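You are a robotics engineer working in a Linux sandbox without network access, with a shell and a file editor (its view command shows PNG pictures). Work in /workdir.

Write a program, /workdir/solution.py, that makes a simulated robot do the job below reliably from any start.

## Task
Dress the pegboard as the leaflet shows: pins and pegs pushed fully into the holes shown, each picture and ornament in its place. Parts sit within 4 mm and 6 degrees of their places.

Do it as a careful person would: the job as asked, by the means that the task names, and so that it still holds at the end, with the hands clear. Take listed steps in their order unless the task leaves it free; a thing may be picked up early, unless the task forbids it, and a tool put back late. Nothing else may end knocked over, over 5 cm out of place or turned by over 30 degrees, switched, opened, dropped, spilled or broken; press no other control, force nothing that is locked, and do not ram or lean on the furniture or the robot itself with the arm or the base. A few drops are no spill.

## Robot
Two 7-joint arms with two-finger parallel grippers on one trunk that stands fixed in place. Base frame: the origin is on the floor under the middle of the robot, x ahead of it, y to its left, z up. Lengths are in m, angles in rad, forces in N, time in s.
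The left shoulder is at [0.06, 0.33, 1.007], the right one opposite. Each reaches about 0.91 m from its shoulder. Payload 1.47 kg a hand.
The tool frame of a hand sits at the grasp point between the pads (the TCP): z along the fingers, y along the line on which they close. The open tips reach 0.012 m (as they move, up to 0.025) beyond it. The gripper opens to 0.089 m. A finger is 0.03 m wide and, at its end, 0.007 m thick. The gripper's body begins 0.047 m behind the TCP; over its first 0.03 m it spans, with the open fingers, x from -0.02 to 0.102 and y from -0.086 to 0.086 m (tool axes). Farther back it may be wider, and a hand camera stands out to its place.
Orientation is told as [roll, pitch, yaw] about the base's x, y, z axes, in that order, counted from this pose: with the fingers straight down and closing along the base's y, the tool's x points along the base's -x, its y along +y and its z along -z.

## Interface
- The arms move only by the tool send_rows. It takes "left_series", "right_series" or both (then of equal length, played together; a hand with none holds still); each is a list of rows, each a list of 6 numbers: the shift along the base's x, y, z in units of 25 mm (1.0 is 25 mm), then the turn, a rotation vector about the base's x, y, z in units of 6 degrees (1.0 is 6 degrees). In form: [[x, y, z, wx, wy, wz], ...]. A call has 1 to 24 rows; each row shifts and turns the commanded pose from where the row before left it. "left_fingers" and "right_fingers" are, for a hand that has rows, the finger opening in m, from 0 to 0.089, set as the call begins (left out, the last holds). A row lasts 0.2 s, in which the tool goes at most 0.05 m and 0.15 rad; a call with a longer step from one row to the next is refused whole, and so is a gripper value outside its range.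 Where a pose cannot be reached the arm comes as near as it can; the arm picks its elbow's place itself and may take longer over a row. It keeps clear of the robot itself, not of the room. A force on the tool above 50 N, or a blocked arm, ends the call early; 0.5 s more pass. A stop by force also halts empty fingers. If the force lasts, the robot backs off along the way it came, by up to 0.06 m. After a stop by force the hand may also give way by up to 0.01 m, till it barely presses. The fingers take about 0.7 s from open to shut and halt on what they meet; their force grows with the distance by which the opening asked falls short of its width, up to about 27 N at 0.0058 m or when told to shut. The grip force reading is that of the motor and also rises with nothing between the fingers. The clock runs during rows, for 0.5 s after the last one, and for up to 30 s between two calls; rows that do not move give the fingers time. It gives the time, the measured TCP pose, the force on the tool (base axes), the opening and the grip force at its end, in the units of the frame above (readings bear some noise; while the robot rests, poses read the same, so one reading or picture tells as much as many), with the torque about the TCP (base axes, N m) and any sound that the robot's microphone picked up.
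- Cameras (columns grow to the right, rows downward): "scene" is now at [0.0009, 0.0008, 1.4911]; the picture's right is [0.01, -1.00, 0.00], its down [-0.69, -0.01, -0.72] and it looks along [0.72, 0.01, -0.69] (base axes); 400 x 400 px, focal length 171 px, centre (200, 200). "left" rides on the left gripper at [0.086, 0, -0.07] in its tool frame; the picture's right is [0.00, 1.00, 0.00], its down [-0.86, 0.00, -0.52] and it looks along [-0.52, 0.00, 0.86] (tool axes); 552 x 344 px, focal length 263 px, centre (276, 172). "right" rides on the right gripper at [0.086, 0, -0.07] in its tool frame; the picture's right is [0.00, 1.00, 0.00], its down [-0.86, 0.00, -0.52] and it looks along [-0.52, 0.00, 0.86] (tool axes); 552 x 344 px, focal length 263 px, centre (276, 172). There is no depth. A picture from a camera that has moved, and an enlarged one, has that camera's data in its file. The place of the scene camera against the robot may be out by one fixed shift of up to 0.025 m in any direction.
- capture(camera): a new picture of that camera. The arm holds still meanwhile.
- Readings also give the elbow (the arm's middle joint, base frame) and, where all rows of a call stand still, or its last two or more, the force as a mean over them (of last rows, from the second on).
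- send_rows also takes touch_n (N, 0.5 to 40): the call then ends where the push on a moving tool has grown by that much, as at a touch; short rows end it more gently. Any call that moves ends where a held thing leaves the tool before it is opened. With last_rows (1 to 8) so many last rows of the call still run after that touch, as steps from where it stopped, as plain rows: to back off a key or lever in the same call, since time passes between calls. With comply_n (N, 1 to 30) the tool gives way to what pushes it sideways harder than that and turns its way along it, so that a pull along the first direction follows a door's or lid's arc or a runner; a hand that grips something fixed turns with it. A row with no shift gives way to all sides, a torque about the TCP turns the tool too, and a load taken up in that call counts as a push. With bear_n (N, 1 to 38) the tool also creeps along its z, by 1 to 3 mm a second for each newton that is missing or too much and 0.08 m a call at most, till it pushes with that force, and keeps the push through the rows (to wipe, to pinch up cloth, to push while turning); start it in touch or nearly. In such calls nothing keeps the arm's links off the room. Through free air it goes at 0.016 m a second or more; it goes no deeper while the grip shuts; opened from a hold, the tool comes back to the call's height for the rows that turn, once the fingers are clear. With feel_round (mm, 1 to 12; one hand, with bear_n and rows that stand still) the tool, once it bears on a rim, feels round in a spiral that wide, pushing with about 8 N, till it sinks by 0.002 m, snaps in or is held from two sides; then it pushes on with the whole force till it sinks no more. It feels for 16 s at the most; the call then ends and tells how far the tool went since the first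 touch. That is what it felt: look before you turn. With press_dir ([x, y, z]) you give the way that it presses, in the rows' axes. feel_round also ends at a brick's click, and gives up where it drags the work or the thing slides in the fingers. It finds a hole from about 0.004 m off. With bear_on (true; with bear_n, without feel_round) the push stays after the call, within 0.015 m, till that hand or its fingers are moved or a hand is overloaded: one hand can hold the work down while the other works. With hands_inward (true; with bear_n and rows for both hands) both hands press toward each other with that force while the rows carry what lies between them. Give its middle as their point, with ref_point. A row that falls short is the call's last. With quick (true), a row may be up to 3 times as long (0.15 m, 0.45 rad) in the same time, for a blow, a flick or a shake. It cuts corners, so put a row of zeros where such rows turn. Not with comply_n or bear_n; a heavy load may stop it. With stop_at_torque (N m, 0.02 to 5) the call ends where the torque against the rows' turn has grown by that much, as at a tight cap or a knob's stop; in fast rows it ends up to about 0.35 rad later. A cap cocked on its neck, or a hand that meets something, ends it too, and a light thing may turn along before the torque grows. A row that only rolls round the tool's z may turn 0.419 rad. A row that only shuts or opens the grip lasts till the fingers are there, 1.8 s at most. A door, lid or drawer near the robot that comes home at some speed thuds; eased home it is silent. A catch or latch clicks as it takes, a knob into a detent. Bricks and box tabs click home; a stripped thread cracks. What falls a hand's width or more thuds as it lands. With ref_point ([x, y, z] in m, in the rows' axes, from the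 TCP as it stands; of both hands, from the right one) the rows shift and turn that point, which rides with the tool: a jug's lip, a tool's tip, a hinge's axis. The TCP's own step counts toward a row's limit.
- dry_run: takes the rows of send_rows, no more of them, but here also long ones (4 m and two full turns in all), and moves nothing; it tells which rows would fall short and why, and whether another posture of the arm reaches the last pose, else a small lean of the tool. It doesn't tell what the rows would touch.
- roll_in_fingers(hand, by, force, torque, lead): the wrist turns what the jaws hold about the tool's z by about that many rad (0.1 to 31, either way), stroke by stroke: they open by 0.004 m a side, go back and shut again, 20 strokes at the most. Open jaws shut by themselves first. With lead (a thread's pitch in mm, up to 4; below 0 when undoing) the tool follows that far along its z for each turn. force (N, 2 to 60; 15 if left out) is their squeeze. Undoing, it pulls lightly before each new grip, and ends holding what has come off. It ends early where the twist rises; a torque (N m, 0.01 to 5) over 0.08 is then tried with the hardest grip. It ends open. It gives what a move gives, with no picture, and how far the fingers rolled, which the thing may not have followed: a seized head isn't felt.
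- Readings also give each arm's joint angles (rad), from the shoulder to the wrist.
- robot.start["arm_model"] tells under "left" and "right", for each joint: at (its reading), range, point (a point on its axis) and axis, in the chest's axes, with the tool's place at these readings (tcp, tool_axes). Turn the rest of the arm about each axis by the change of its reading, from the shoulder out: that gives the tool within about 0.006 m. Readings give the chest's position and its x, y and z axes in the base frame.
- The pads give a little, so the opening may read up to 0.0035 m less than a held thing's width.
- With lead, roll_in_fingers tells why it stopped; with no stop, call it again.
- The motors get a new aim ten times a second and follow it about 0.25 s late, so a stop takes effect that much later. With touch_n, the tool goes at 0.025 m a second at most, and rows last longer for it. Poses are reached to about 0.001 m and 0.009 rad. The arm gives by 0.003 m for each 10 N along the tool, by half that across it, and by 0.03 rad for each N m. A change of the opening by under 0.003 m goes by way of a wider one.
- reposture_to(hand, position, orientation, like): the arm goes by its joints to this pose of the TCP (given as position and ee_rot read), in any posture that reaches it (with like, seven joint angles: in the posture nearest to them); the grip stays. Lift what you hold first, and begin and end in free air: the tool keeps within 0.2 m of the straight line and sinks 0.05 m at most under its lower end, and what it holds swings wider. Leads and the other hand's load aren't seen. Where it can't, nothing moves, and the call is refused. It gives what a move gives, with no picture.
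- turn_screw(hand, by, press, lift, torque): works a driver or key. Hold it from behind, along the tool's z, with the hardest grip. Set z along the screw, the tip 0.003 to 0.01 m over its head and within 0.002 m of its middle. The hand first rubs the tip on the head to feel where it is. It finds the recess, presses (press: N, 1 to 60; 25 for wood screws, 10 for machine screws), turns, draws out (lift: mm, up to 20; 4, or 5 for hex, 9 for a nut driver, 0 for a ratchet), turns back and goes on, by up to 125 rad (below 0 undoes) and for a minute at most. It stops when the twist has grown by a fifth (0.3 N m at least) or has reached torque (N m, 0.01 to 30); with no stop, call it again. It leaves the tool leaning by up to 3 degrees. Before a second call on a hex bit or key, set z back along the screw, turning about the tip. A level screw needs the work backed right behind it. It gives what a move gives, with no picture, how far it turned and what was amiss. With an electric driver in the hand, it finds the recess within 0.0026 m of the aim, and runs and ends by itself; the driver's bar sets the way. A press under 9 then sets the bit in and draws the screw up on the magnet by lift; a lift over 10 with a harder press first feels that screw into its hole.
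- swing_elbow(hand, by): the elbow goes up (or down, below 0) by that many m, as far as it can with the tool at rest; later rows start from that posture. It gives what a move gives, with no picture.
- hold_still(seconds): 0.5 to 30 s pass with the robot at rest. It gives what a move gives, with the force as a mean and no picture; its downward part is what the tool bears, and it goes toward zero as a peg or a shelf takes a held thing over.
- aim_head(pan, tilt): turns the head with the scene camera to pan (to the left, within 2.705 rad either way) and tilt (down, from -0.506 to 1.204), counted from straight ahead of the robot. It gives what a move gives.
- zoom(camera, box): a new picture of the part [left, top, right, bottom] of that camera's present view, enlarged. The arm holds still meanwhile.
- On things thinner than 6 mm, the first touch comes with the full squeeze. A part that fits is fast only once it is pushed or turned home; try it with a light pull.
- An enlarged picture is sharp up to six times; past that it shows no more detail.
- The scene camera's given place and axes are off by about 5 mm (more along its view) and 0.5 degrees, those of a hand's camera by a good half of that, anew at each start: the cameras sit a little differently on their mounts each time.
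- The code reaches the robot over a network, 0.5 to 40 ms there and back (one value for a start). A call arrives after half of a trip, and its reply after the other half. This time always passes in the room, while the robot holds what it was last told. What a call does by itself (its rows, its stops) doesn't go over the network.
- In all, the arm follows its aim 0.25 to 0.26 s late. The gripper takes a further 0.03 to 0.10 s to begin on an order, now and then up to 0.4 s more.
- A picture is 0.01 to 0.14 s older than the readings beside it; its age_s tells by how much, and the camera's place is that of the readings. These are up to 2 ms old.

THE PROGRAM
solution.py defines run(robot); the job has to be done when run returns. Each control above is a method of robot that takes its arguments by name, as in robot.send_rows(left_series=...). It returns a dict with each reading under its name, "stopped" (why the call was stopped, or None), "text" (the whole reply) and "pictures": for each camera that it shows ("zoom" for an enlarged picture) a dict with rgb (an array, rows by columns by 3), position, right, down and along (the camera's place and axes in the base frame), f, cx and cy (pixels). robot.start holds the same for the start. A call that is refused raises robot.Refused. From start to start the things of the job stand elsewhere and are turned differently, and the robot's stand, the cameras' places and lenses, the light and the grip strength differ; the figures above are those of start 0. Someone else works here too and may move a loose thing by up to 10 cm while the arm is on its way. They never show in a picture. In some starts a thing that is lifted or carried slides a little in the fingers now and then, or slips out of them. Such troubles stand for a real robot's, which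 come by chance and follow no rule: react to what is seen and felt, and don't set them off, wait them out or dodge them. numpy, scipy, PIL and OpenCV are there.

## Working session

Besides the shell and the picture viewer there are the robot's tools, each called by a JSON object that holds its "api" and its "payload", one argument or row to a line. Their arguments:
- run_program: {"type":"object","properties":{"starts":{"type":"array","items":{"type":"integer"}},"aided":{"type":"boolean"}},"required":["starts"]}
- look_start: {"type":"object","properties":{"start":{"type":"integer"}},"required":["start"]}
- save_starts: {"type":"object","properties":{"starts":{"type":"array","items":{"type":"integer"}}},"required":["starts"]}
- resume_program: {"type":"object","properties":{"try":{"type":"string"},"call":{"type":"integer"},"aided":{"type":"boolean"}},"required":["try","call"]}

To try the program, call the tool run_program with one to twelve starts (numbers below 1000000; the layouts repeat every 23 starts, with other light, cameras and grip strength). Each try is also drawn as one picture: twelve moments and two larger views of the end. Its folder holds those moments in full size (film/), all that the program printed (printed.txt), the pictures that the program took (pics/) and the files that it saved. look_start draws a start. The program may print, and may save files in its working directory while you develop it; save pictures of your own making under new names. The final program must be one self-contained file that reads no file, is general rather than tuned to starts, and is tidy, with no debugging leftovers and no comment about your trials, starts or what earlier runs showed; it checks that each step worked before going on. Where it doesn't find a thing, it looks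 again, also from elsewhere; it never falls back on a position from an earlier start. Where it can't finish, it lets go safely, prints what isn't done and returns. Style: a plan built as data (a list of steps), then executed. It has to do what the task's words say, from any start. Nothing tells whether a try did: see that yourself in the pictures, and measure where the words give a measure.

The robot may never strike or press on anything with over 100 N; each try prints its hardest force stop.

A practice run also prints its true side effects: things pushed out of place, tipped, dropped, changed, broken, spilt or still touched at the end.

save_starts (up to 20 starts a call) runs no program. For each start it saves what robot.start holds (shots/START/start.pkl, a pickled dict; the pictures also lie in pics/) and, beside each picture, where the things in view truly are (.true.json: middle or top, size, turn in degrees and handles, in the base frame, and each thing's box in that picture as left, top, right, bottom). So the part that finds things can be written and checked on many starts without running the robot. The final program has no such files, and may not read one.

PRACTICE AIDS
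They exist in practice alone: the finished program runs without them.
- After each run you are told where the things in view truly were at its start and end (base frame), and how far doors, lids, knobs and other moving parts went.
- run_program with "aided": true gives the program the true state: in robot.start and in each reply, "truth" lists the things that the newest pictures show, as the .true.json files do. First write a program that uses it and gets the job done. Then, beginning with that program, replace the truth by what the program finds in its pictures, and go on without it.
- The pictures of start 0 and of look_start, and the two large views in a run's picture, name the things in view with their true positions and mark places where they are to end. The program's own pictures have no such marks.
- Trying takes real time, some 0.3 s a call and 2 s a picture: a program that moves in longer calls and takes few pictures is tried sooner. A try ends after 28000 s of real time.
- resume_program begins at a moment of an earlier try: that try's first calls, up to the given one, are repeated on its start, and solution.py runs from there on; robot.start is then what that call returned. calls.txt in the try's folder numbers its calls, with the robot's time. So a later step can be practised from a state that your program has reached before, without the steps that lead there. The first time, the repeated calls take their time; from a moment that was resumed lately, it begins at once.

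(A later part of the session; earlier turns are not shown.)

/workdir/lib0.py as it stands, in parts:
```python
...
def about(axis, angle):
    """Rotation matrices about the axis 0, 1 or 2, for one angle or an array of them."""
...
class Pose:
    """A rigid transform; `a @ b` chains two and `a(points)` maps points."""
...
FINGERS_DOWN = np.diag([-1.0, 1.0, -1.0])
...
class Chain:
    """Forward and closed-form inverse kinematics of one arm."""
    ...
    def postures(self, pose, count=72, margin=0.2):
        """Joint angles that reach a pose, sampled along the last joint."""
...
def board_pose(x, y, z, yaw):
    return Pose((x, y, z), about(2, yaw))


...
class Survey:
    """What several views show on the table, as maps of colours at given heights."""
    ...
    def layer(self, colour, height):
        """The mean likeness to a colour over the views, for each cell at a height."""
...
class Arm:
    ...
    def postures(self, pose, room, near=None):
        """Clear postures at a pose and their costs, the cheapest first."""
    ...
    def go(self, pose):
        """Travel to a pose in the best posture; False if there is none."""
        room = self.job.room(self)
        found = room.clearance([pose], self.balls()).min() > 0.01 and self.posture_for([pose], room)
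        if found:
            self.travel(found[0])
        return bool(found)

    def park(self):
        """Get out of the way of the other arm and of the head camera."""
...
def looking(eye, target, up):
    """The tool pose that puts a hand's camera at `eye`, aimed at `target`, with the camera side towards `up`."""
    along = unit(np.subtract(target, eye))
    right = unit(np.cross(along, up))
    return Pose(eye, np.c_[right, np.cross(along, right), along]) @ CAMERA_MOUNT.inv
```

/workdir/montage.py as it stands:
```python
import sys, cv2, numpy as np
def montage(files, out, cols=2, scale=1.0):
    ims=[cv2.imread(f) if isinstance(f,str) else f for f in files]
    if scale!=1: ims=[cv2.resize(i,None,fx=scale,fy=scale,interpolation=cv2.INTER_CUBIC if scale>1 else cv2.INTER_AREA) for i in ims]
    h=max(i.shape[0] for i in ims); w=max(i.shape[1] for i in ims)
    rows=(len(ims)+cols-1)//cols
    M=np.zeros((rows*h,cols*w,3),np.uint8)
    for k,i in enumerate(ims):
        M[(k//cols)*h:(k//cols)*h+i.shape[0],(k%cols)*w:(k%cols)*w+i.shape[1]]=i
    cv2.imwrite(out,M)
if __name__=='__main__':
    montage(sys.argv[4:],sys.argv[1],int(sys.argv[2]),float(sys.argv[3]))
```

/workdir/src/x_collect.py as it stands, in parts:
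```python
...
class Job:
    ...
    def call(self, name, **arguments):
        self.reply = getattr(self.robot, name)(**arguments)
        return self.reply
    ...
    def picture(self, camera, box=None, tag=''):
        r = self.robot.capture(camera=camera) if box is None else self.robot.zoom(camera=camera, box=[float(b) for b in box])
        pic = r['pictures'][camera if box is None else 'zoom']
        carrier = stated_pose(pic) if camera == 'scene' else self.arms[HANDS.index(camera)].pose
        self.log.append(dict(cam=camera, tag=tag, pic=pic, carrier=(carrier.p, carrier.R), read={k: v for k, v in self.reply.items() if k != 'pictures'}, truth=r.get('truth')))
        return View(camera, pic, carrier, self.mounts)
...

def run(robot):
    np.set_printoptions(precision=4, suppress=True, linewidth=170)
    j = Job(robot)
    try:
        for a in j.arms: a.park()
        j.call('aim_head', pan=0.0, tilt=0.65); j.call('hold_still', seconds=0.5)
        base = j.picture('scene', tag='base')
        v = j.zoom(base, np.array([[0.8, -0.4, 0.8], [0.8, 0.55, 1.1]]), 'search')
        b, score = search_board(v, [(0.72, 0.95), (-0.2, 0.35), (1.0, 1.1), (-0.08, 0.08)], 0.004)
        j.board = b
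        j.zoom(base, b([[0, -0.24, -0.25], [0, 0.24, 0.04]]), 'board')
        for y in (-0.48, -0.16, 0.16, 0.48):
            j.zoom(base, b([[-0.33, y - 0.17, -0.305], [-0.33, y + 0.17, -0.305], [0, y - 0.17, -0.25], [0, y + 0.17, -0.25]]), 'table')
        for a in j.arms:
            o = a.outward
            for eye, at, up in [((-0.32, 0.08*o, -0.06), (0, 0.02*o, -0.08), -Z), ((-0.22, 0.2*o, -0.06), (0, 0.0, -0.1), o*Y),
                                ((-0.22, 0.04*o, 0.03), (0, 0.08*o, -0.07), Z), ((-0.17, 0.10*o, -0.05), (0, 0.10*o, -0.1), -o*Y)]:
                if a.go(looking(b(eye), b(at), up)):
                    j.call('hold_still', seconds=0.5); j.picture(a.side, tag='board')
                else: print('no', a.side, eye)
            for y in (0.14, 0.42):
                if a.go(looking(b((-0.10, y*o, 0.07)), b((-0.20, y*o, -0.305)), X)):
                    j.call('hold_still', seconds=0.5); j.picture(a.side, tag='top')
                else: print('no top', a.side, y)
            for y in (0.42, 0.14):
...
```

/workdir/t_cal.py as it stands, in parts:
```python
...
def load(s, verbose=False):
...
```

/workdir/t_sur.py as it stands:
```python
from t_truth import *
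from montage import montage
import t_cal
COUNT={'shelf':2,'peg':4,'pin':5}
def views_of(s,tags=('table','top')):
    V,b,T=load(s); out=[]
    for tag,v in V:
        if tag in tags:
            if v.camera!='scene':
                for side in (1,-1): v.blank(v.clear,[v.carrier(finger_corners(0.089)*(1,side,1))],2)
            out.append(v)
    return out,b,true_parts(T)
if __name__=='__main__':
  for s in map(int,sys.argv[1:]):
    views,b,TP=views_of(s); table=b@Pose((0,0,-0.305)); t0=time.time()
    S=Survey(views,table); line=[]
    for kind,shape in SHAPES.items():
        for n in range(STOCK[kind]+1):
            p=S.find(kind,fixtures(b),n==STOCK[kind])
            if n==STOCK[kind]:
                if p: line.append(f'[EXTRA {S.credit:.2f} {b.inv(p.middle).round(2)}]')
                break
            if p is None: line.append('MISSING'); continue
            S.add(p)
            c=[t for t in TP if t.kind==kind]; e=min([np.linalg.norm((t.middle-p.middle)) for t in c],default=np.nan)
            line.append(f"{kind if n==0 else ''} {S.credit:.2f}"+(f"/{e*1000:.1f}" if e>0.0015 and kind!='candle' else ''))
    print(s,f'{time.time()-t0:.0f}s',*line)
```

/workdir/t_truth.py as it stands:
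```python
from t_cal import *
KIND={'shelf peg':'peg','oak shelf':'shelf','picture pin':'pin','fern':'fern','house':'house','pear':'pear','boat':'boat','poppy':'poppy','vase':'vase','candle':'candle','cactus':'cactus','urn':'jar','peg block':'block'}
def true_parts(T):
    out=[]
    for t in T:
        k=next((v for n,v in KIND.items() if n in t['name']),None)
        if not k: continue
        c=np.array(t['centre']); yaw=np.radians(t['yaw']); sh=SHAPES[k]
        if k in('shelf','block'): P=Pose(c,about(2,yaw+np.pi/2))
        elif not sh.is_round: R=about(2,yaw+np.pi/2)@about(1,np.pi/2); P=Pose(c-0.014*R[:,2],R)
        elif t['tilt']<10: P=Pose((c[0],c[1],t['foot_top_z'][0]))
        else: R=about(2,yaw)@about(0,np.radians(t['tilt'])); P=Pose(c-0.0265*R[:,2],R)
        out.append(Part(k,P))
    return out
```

View /workdir/v/a.png

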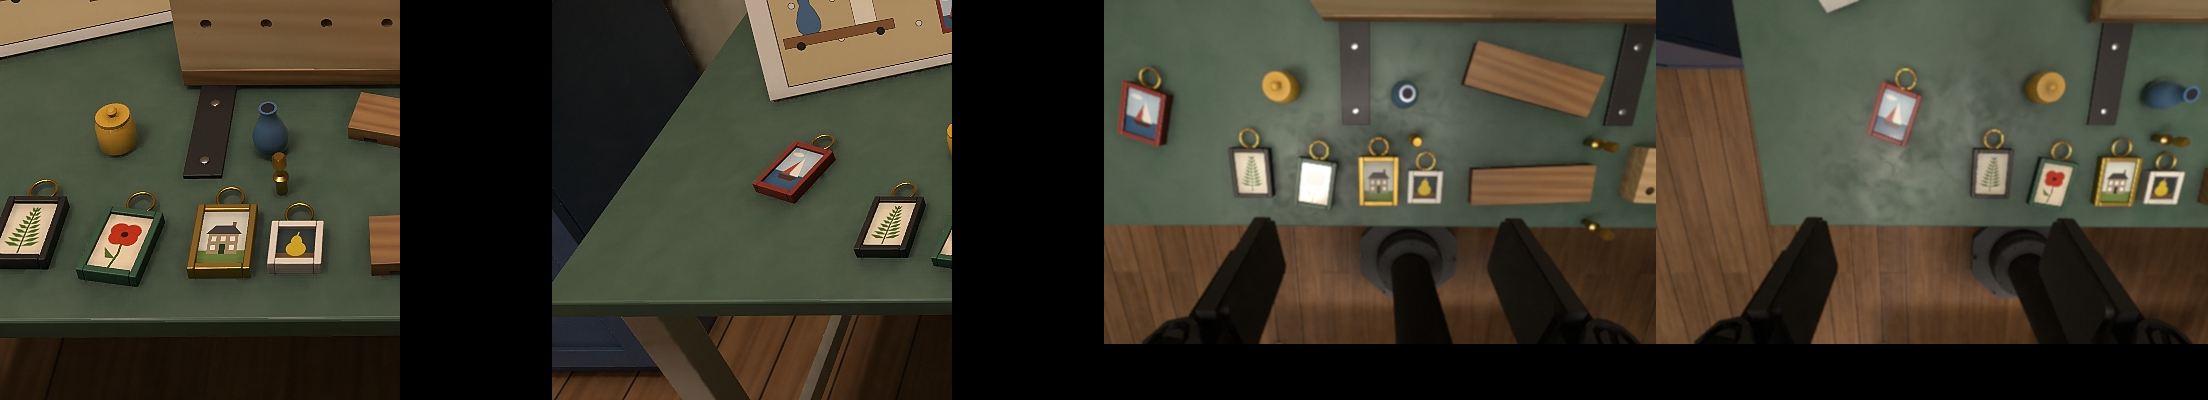

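```bash
cd /workdir && cat > t_tab.py <<'E'
from t_sur import *
ims=[]
for s in range(12):
    views,b,TP=views_of(s); table=b@Pose((0,0,-0.305)); S=Survey(views[4:],table)
    L=S.layer('table',0); m=(L>0.6).astype(np.uint8); m=cv2.morphologyEx(m,cv2.MORPH_OPEN,np.ones((5,5)))
    n,lab,st,_=cv2.connectedComponentsWithStats(m); k=1+st[1:,4].argmax(); x,y,w,h=st[k,:4]
    print(s,S.ys[x].round(3),S.ys[x+w-1].round(3),S.xs[y].round(3))
views,b,TP=views_of(6)
montage([v.rgb[:,:,::-1] for v in (views[0],views[1],views[6],views[7])],'v/a.png',4)
E
python t_tab.py
```

```text
0 -0.696 0.698 -0.298
1 -0.698 0.698 -0.3
2 -0.186 0.698 -0.298
3 -0.696 0.698 -0.298
4 -0.698 0.698 -0.3
5 -0.696 0.698 -0.298
6 -0.698 0.698 -0.3
7 -0.696 0.698 -0.298
8 -0.696 0.698 -0.298
9 -0.696 0.698 -0.298
10 -0.698 0.698 -0.298
11 -0.698 0.698 -0.298
```

View /workdir/v/a.png

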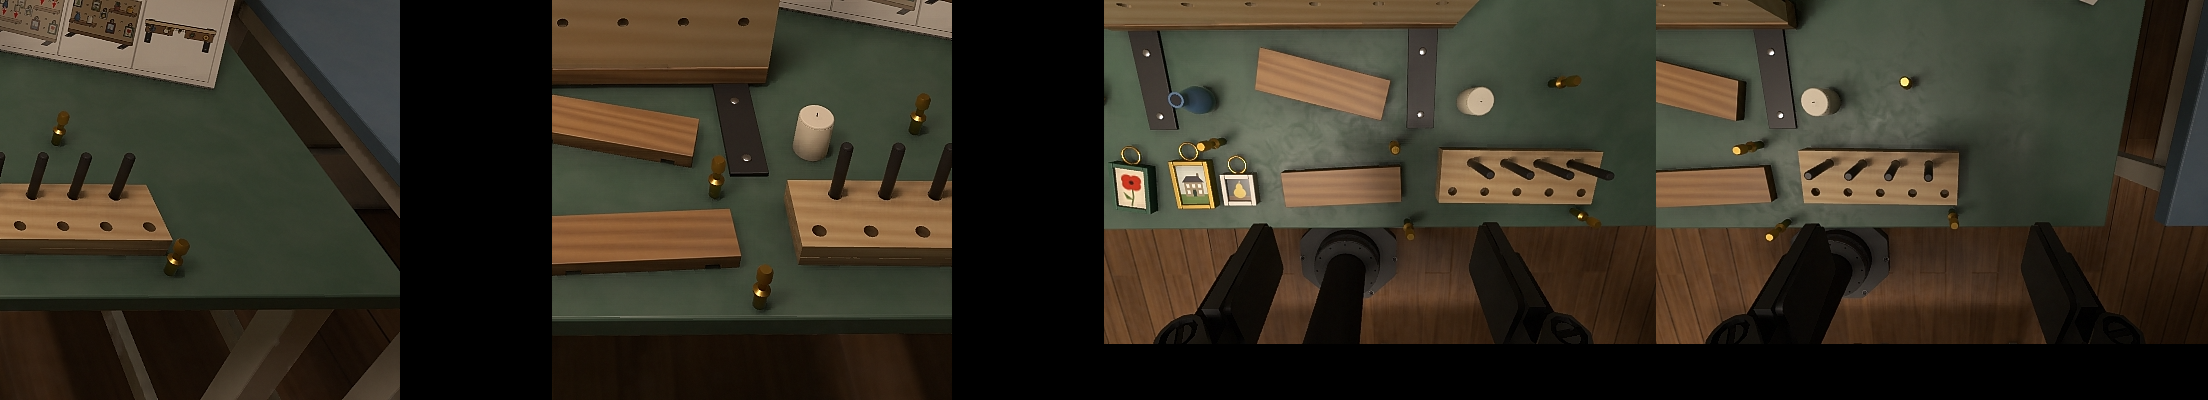

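```bash
cd /workdir && python - <<'E'
from t_sur import *
V,b,T=load(6)
print([(t['name'],t['centre']) for t in T if 'little' in t['name'] or 'cact' in t['name']])
L=pickle.load(open('runs/004_start6/out.pkl','rb'))
print({(t['name'],tuple(t['centre'])) for r in L for t in r.get('truth',[]) if 'cact' in t['name']})
montage([cv2.resize(V[0][1].rgb[:,:,::-1],None,fx=2,fy=2,interpolation=cv2.INTER_CUBIC)[150:550],V[1][1].rgb[:,:,::-1]],'v/a.png',2)
E
```

```text
[('little oak shelf', [0.583, -0.092, 0.749]), ('little oak shelf', [0.731, -0.072, 0.749]), ('little blue vase', [0.712, 0.103, 0.77]), ('little cream candle', [0.708, -0.28, 0.764]), ('little yellow urn', [0.72, 0.266, 0.766])]
set()
```

View /workdir/v/a.png

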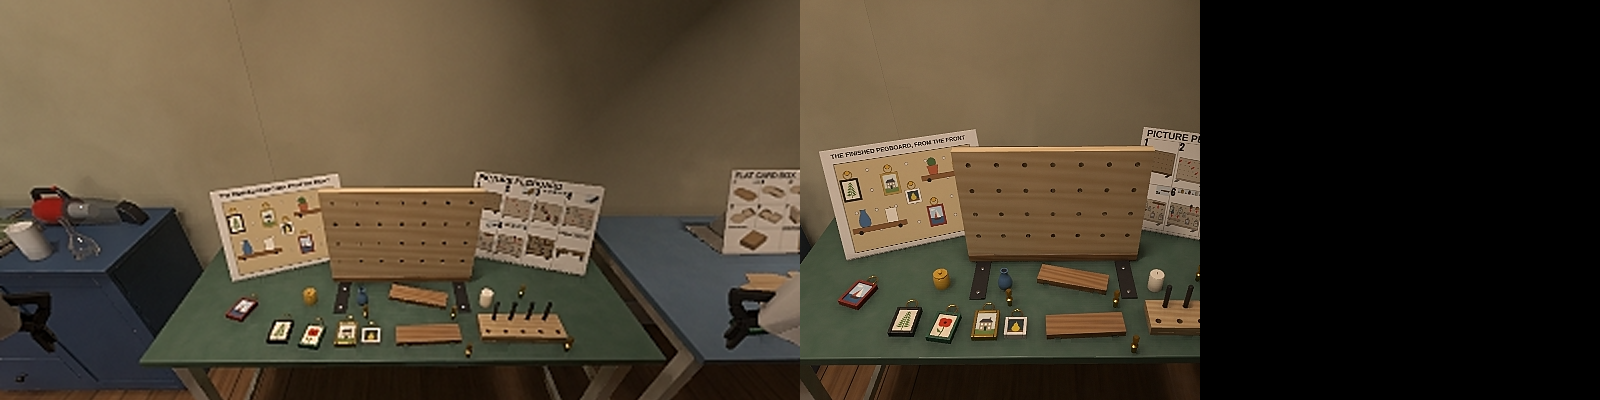

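```bash
cd /workdir && grep -il cactus shots/6/pics/* runs/*start6/* runs/*start6/pics/* 2>/dev/null; ls runs/012_start6/film; python - <<'E'
import cv2
im=cv2.imread('/workdir/runs/012_start6/film.png'); print(im.shape)
E
```

```text
runs/012_start6/solution.py
00_0s.png
01_6s.png
02_12s.png
03_19s.png
04_27s.png
05_40s.png
06_47s.png
07_63s.png
08_71s.png
09_77s.png
10_92s.png
11_95s.png
(1000, 1280, 3)
```

View /workdir/runs/012_start6/film.png

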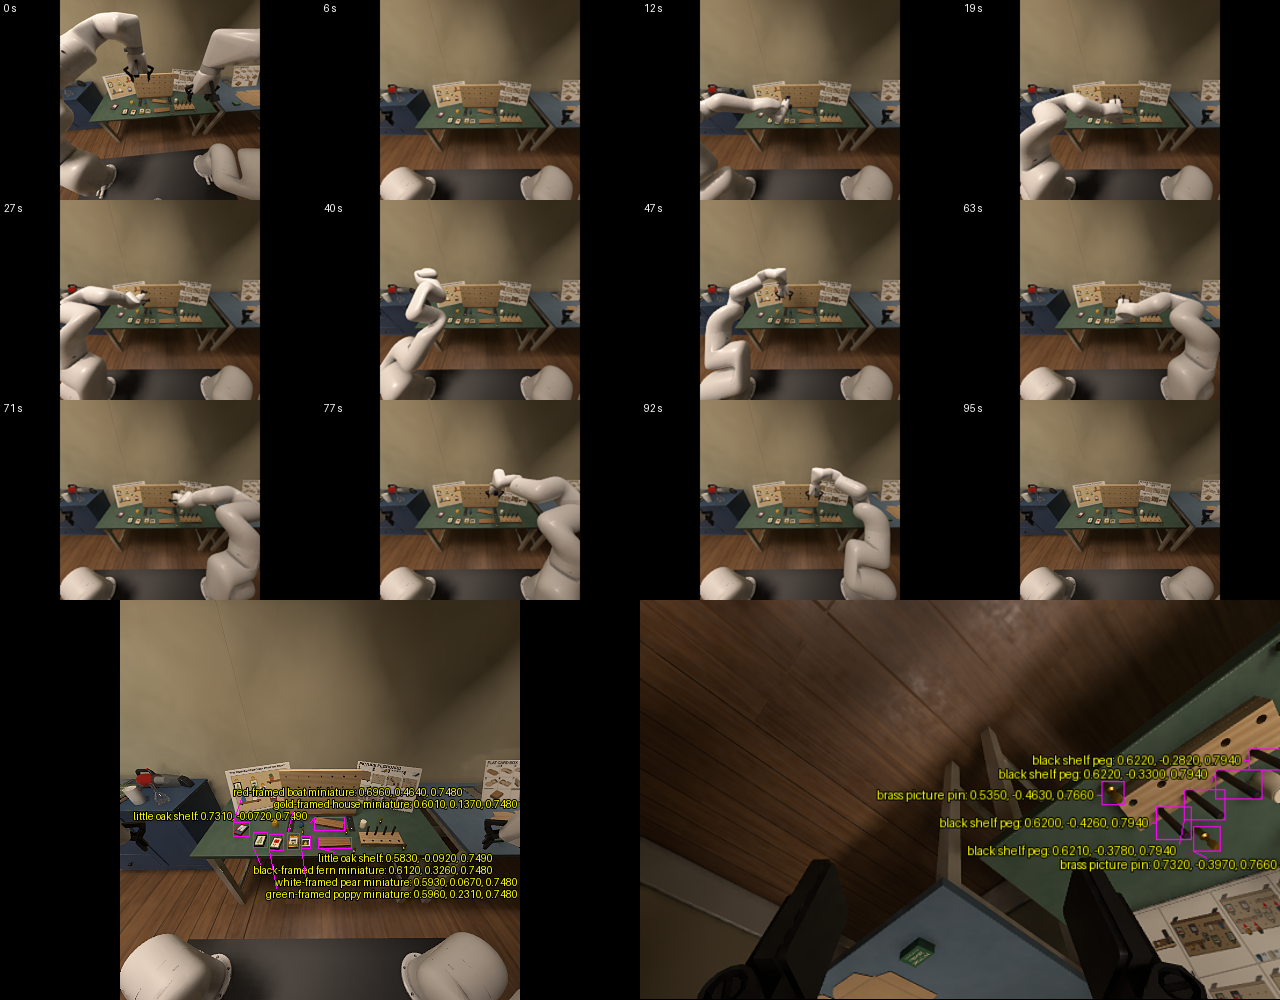

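```bash
cd /workdir && python - <<'E'
s=open('src/x_collect.py').read()
s=s[:s.index("def run(robot)")]+'''
def run(robot):
    j = Job(robot)
    try:
        b = j.board = board_pose(0.805, -0.02, 1.045, 0)
        for a in j.arms: a.park()
        for a in j.arms:
            o = a.outward
            for eye, at, up in [((0.07, 0.12*o, 0.16), (0.07, 0.1*o, -0.3), X), ((0.0, 0.3*o, 0.16), (0.1, 0.2*o, -0.3), X)]:
                if a.go(looking(b(eye), b(at), up)):
                    j.call('hold_still', seconds=0.5); j.picture(a.side, tag='board')
                    print([(t['name'], t['centre']) for t in j.log[-1]['truth'] if 'cact' in t['name']])
                else: print('no', a.side, eye)
            a.park()
    finally:
        pickle.dump(dict(log=j.log, mounts={k: (m.p, m.R) for k, m in j.mounts.items()}), open('log.pkl', 'wb'))
'''
open('/tmp/probe.py','w').write(s)
E
cat lib0.py /tmp/probe.py > solution.py
```

```text
(no output)
```

{"api": "run_program", "payload": {
  "starts": [6],
  "aided": true
}}

```text
start 6: the program ran to its end; ended at 4 s after 2 calls; force stops 0; side effects: none; picture: runs/013_start6/film.png
truly, at the start (base frame, m): black shelf peg middle [0.622, -0.282, 0.794], turned -91.0 degrees; black shelf peg middle [0.622, -0.33, 0.794], turned -91.0 degrees; black shelf peg middle [0.621, -0.378, 0.794], turned -91.0 degrees; black shelf peg middle [0.62, -0.426, 0.794], turned -91.0 degrees; little oak shelf middle [0.583, -0.092, 0.749], turned -87.0 degrees; little oak shelf middle [0.731, -0.072, 0.749], turned 76.0 degrees; brass picture pin middle [0.652, 0.087, 0.766], turned 57.0 degrees; black-framed fern miniature middle [0.612, 0.326, 0.748], turned -91.0 degrees; brass picture pin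 middle [0.646, -0.171, 0.766], turned -99.0 degrees; gold-framed house miniature middle [0.601, 0.137, 0.748], turned -90.0 degrees; brass picture pin middle [0.518, -0.194, 0.766], turned 98.0 degrees; white-framed pear miniature middle [0.593, 0.067, 0.748], turned -90.0 degrees; brass picture pin middle [0.535, -0.463, 0.766], turned 28.0 degrees; red-framed boat miniature middle [0.696, 0.464, 0.748], turned -109.0 degrees; brass picture pin middle [0.732, -0.397, 0.766], turned -127.0 degrees; green-framed poppy miniature middle [0.596, 0.231, 0.748], turned -99.0 degrees
truly, at the end (base frame, m): black shelf peg middle [0.622, -0.282, 0.794], turned -91.0 degrees; black shelf peg middle [0.622, -0.33, 0.794], turned -91.0 degrees; black shelf peg middle [0.621, -0.378, 0.794], turned -91.0 degrees; black shelf peg middle [0.62, -0.426, 0.794], turned -91.0 degrees; little oak shelf middle [0.583, -0.092, 0.749], turned -87.0 degrees; little oak shelf middle [0.731, -0.072, 0.749], turned 76.0 degrees; brass picture pin middle [0.652, 0.087, 0.766], turned 57.0 degrees; black-framed fern miniature middle [0.612, 0.326, 0.748], turned -91.0 degrees; brass picture pin middle [0.646, -0.171, 0.766], turned -99.0 degrees; gold-framed house miniature middle [0.601, 0.137, 0.748], turned -90.0 degrees; brass picture pin middle [0.518, -0.194, 0.766], turned 98.0 degrees; white-framed pear miniature middle [0.593, 0.067, 0.748], turned -90.0 degrees; brass picture pin middle [0.535, -0.463, 0.766], turned 28.0 degrees; red-framed boat miniature middle [0.696, 0.464, 0.748], turned -109.0 degrees; brass picture pin middle [0.732, -0.397, 0.766], turned -127.0 degrees; green-framed poppy miniature middle [0.596, 0.231, 0.748], turned -99.0 degrees
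no left (0.07, np.float64(0.12), 0.16)
no left (0.0, np.float64(0.3), 0.16)
no right (0.07, np.float64(-0.12), 0.16)
no right (0.0, np.float64(-0.3), 0.16)
```

```bash
cd /workdir && python montage.py v/a.png 2 1 $(ls runs/013_start6/pics/*.png | grep -v 000_)
```

```text
Traceback (most recent call last):
  File "/workdir/montage.py", line 12, in <module>
    montage(sys.argv[4:],sys.argv[1],int(sys.argv[2]),float(sys.argv[3]))
    ~~~~~~~^^^^^^^^^^^^^^^^^^^^^^^^^^^^^^^^^^^^^^^^^^^^^^^^^^^^^^^^^^^^^^
  File "/workdir/montage.py", line 5, in montage
    h=max(i.shape[0] for i in ims); w=max(i.shape[1] for i in ims)
ValueError: max() iterable argument is empty
```

View /workdir/v/a.png

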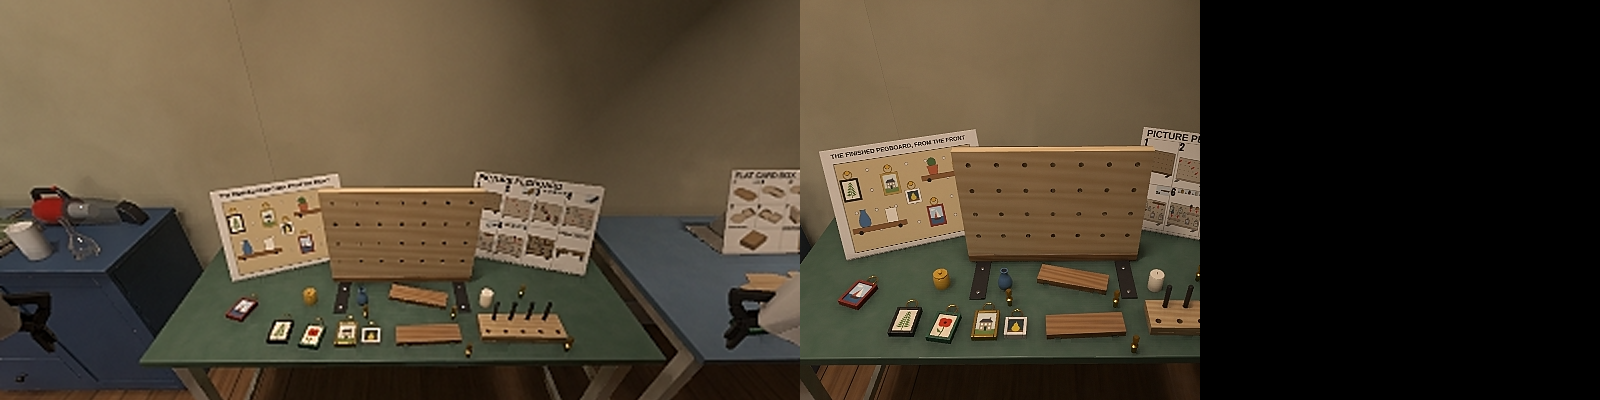

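```bash
cd /workdir && python - <<'E'
s=open('/tmp/probe.py').read()
a=s.index("            for eye, at, up"); c=s.index("                    j.call('hold_still'")
s=s[:a]+'''            for y, pitch, yaw in [(0.2, 25, -20), (0.28, 35, -40)]:
                R = about(2, np.radians(yaw*o)) @ about(1, np.radians(pitch - 90)) @ about(2, np.pi) @ FINGERS_DOWN
                if any(a.go(Pose(b((x, y*o, 0.085)), R)) for x in (0.1, 0.08, 0.06, 0.04, 0.02)):
'''+s[c:]
s=s.replace("print('no', a.side, eye)","print('no', a.side, y)")
open('/tmp/probe.py','w').write(s)
E
cat lib0.py /tmp/probe.py > solution.py; python - <<'E'
from lib0 import *
import pickle
st=pickle.load(open('shots/6/start.pkl','rb')); b=board_pose(0.805,-0.02,1.045,0)
for side,o in (('left',1),('right',-1)):
    ch=Chain(st['arm_model'][side],st['chest position'])
    for y,pitch,yaw in [(0.2, 25, -20), (0.28, 35, -40)]:
        R = about(2, np.radians(yaw*o)) @ about(1, np.radians(pitch - 90)) @ about(2, np.pi) @ FINGERS_DOWN
        print(R[:,2].round(2),R[:,0].round(2),[len(ch.postures(Pose(b((x,y*o,0.085)),R))) for x in (0.1, 0.08, 0.06, 0.04, 0.02)])
E
```

```text
[ 0.85 -0.31 -0.42] [ 0.4  -0.14  0.91] [32, 42, 48, 52, 58]
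[ 0.63 -0.53 -0.57] [ 0.44 -0.37  0.82] [0, 0, 22, 29, 36]
[ 0.85  0.31 -0.42] [0.4  0.14 0.91] [32, 44, 50, 56, 62]
[ 0.63  0.53 -0.57] [0.44 0.37 0.82] [0, 0, 18, 30, 32]
```

{"api": "run_program", "payload": {
  "starts": [6],
  "aided": true
}}

```text
start 6: the program ran to its end; ended at 26 s after 18 calls; force stops 0; side effects: none; picture: runs/014_start6/film.png
truly, at the start (base frame, m): black shelf peg middle [0.622, -0.282, 0.794], turned -91.0 degrees; black shelf peg middle [0.622, -0.33, 0.794], turned -91.0 degrees; black shelf peg middle [0.621, -0.378, 0.794], turned -91.0 degrees; black shelf peg middle [0.62, -0.426, 0.794], turned -91.0 degrees; little oak shelf middle [0.583, -0.092, 0.749], turned -87.0 degrees; little oak shelf middle [0.731, -0.072, 0.749], turned 76.0 degrees; brass picture pin middle [0.652, 0.087, 0.766], turned 57.0 degrees; black-framed fern miniature middle [0.612, 0.326, 0.748], turned -91.0 degrees; brass picture pin middle [0.646, -0.171, 0.766], turned -99.0 degrees; gold-framed house miniature middle [0.601, 0.137, 0.748], turned -90.0 degrees; brass picture pin middle [0.518, -0.194, 0.766], turned 98.0 degrees; white-framed pear miniature middle [0.593, 0.067, 0.748], turned -90.0 degrees; brass picture pin middle [0.535, -0.463, 0.766], turned 28.0 degrees; red-framed boat miniature middle [0.696, 0.464, 0.748], turned -109.0 degrees; brass picture pin middle [0.732, -0.397, 0.766], turned -127.0 degrees; green-framed poppy miniature middle [0.596, 0.231, 0.748], turned -99.0 degrees
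truly, at the end (base frame, m): little oak shelf middle [0.583, -0.092, 0.749], turned -87.0 degrees; little oak shelf middle [0.731, -0.072, 0.749], turned 76.0 degrees; black-framed fern miniature middle [0.612, 0.326, 0.748], turned -91.0 degrees; brass picture pin middle [0.646, -0.171, 0.766], turned -99.0 degrees; gold-framed house miniature middle [0.601, 0.137, 0.748], turned -90.0 degrees; white-framed pear miniature middle [0.593, 0.067, 0.748], turned -90.0 degrees; red-framed boat miniature middle [0.696, 0.464, 0.748], turned -109.0 degrees; green-framed poppy miniature middle [0.596, 0.231, 0.748], turned -99.0 degrees; little blue vase middle [0.712, 0.103, 0.77], turned 77.0 degrees; little cream candle middle [0.708, -0.28, 0.764], turned 125.0 degrees; little potted cactus middle [0.863, 0.047, 0.77], turned 73.0 degrees; little yellow urn middle [0.72, 0.266, 0.766], turned -171.0 degrees
[]
[]
[('little potted cactus', [0.863, 0.047, 0.77])]
[('little potted cactus', [0.863, 0.047, 0.77])]
```

```bash
cd /workdir && python montage.py v/a.png 2 1 $(ls runs/014_start6/pics/*.png | grep -v 000_)
```

```text
(no output)
```

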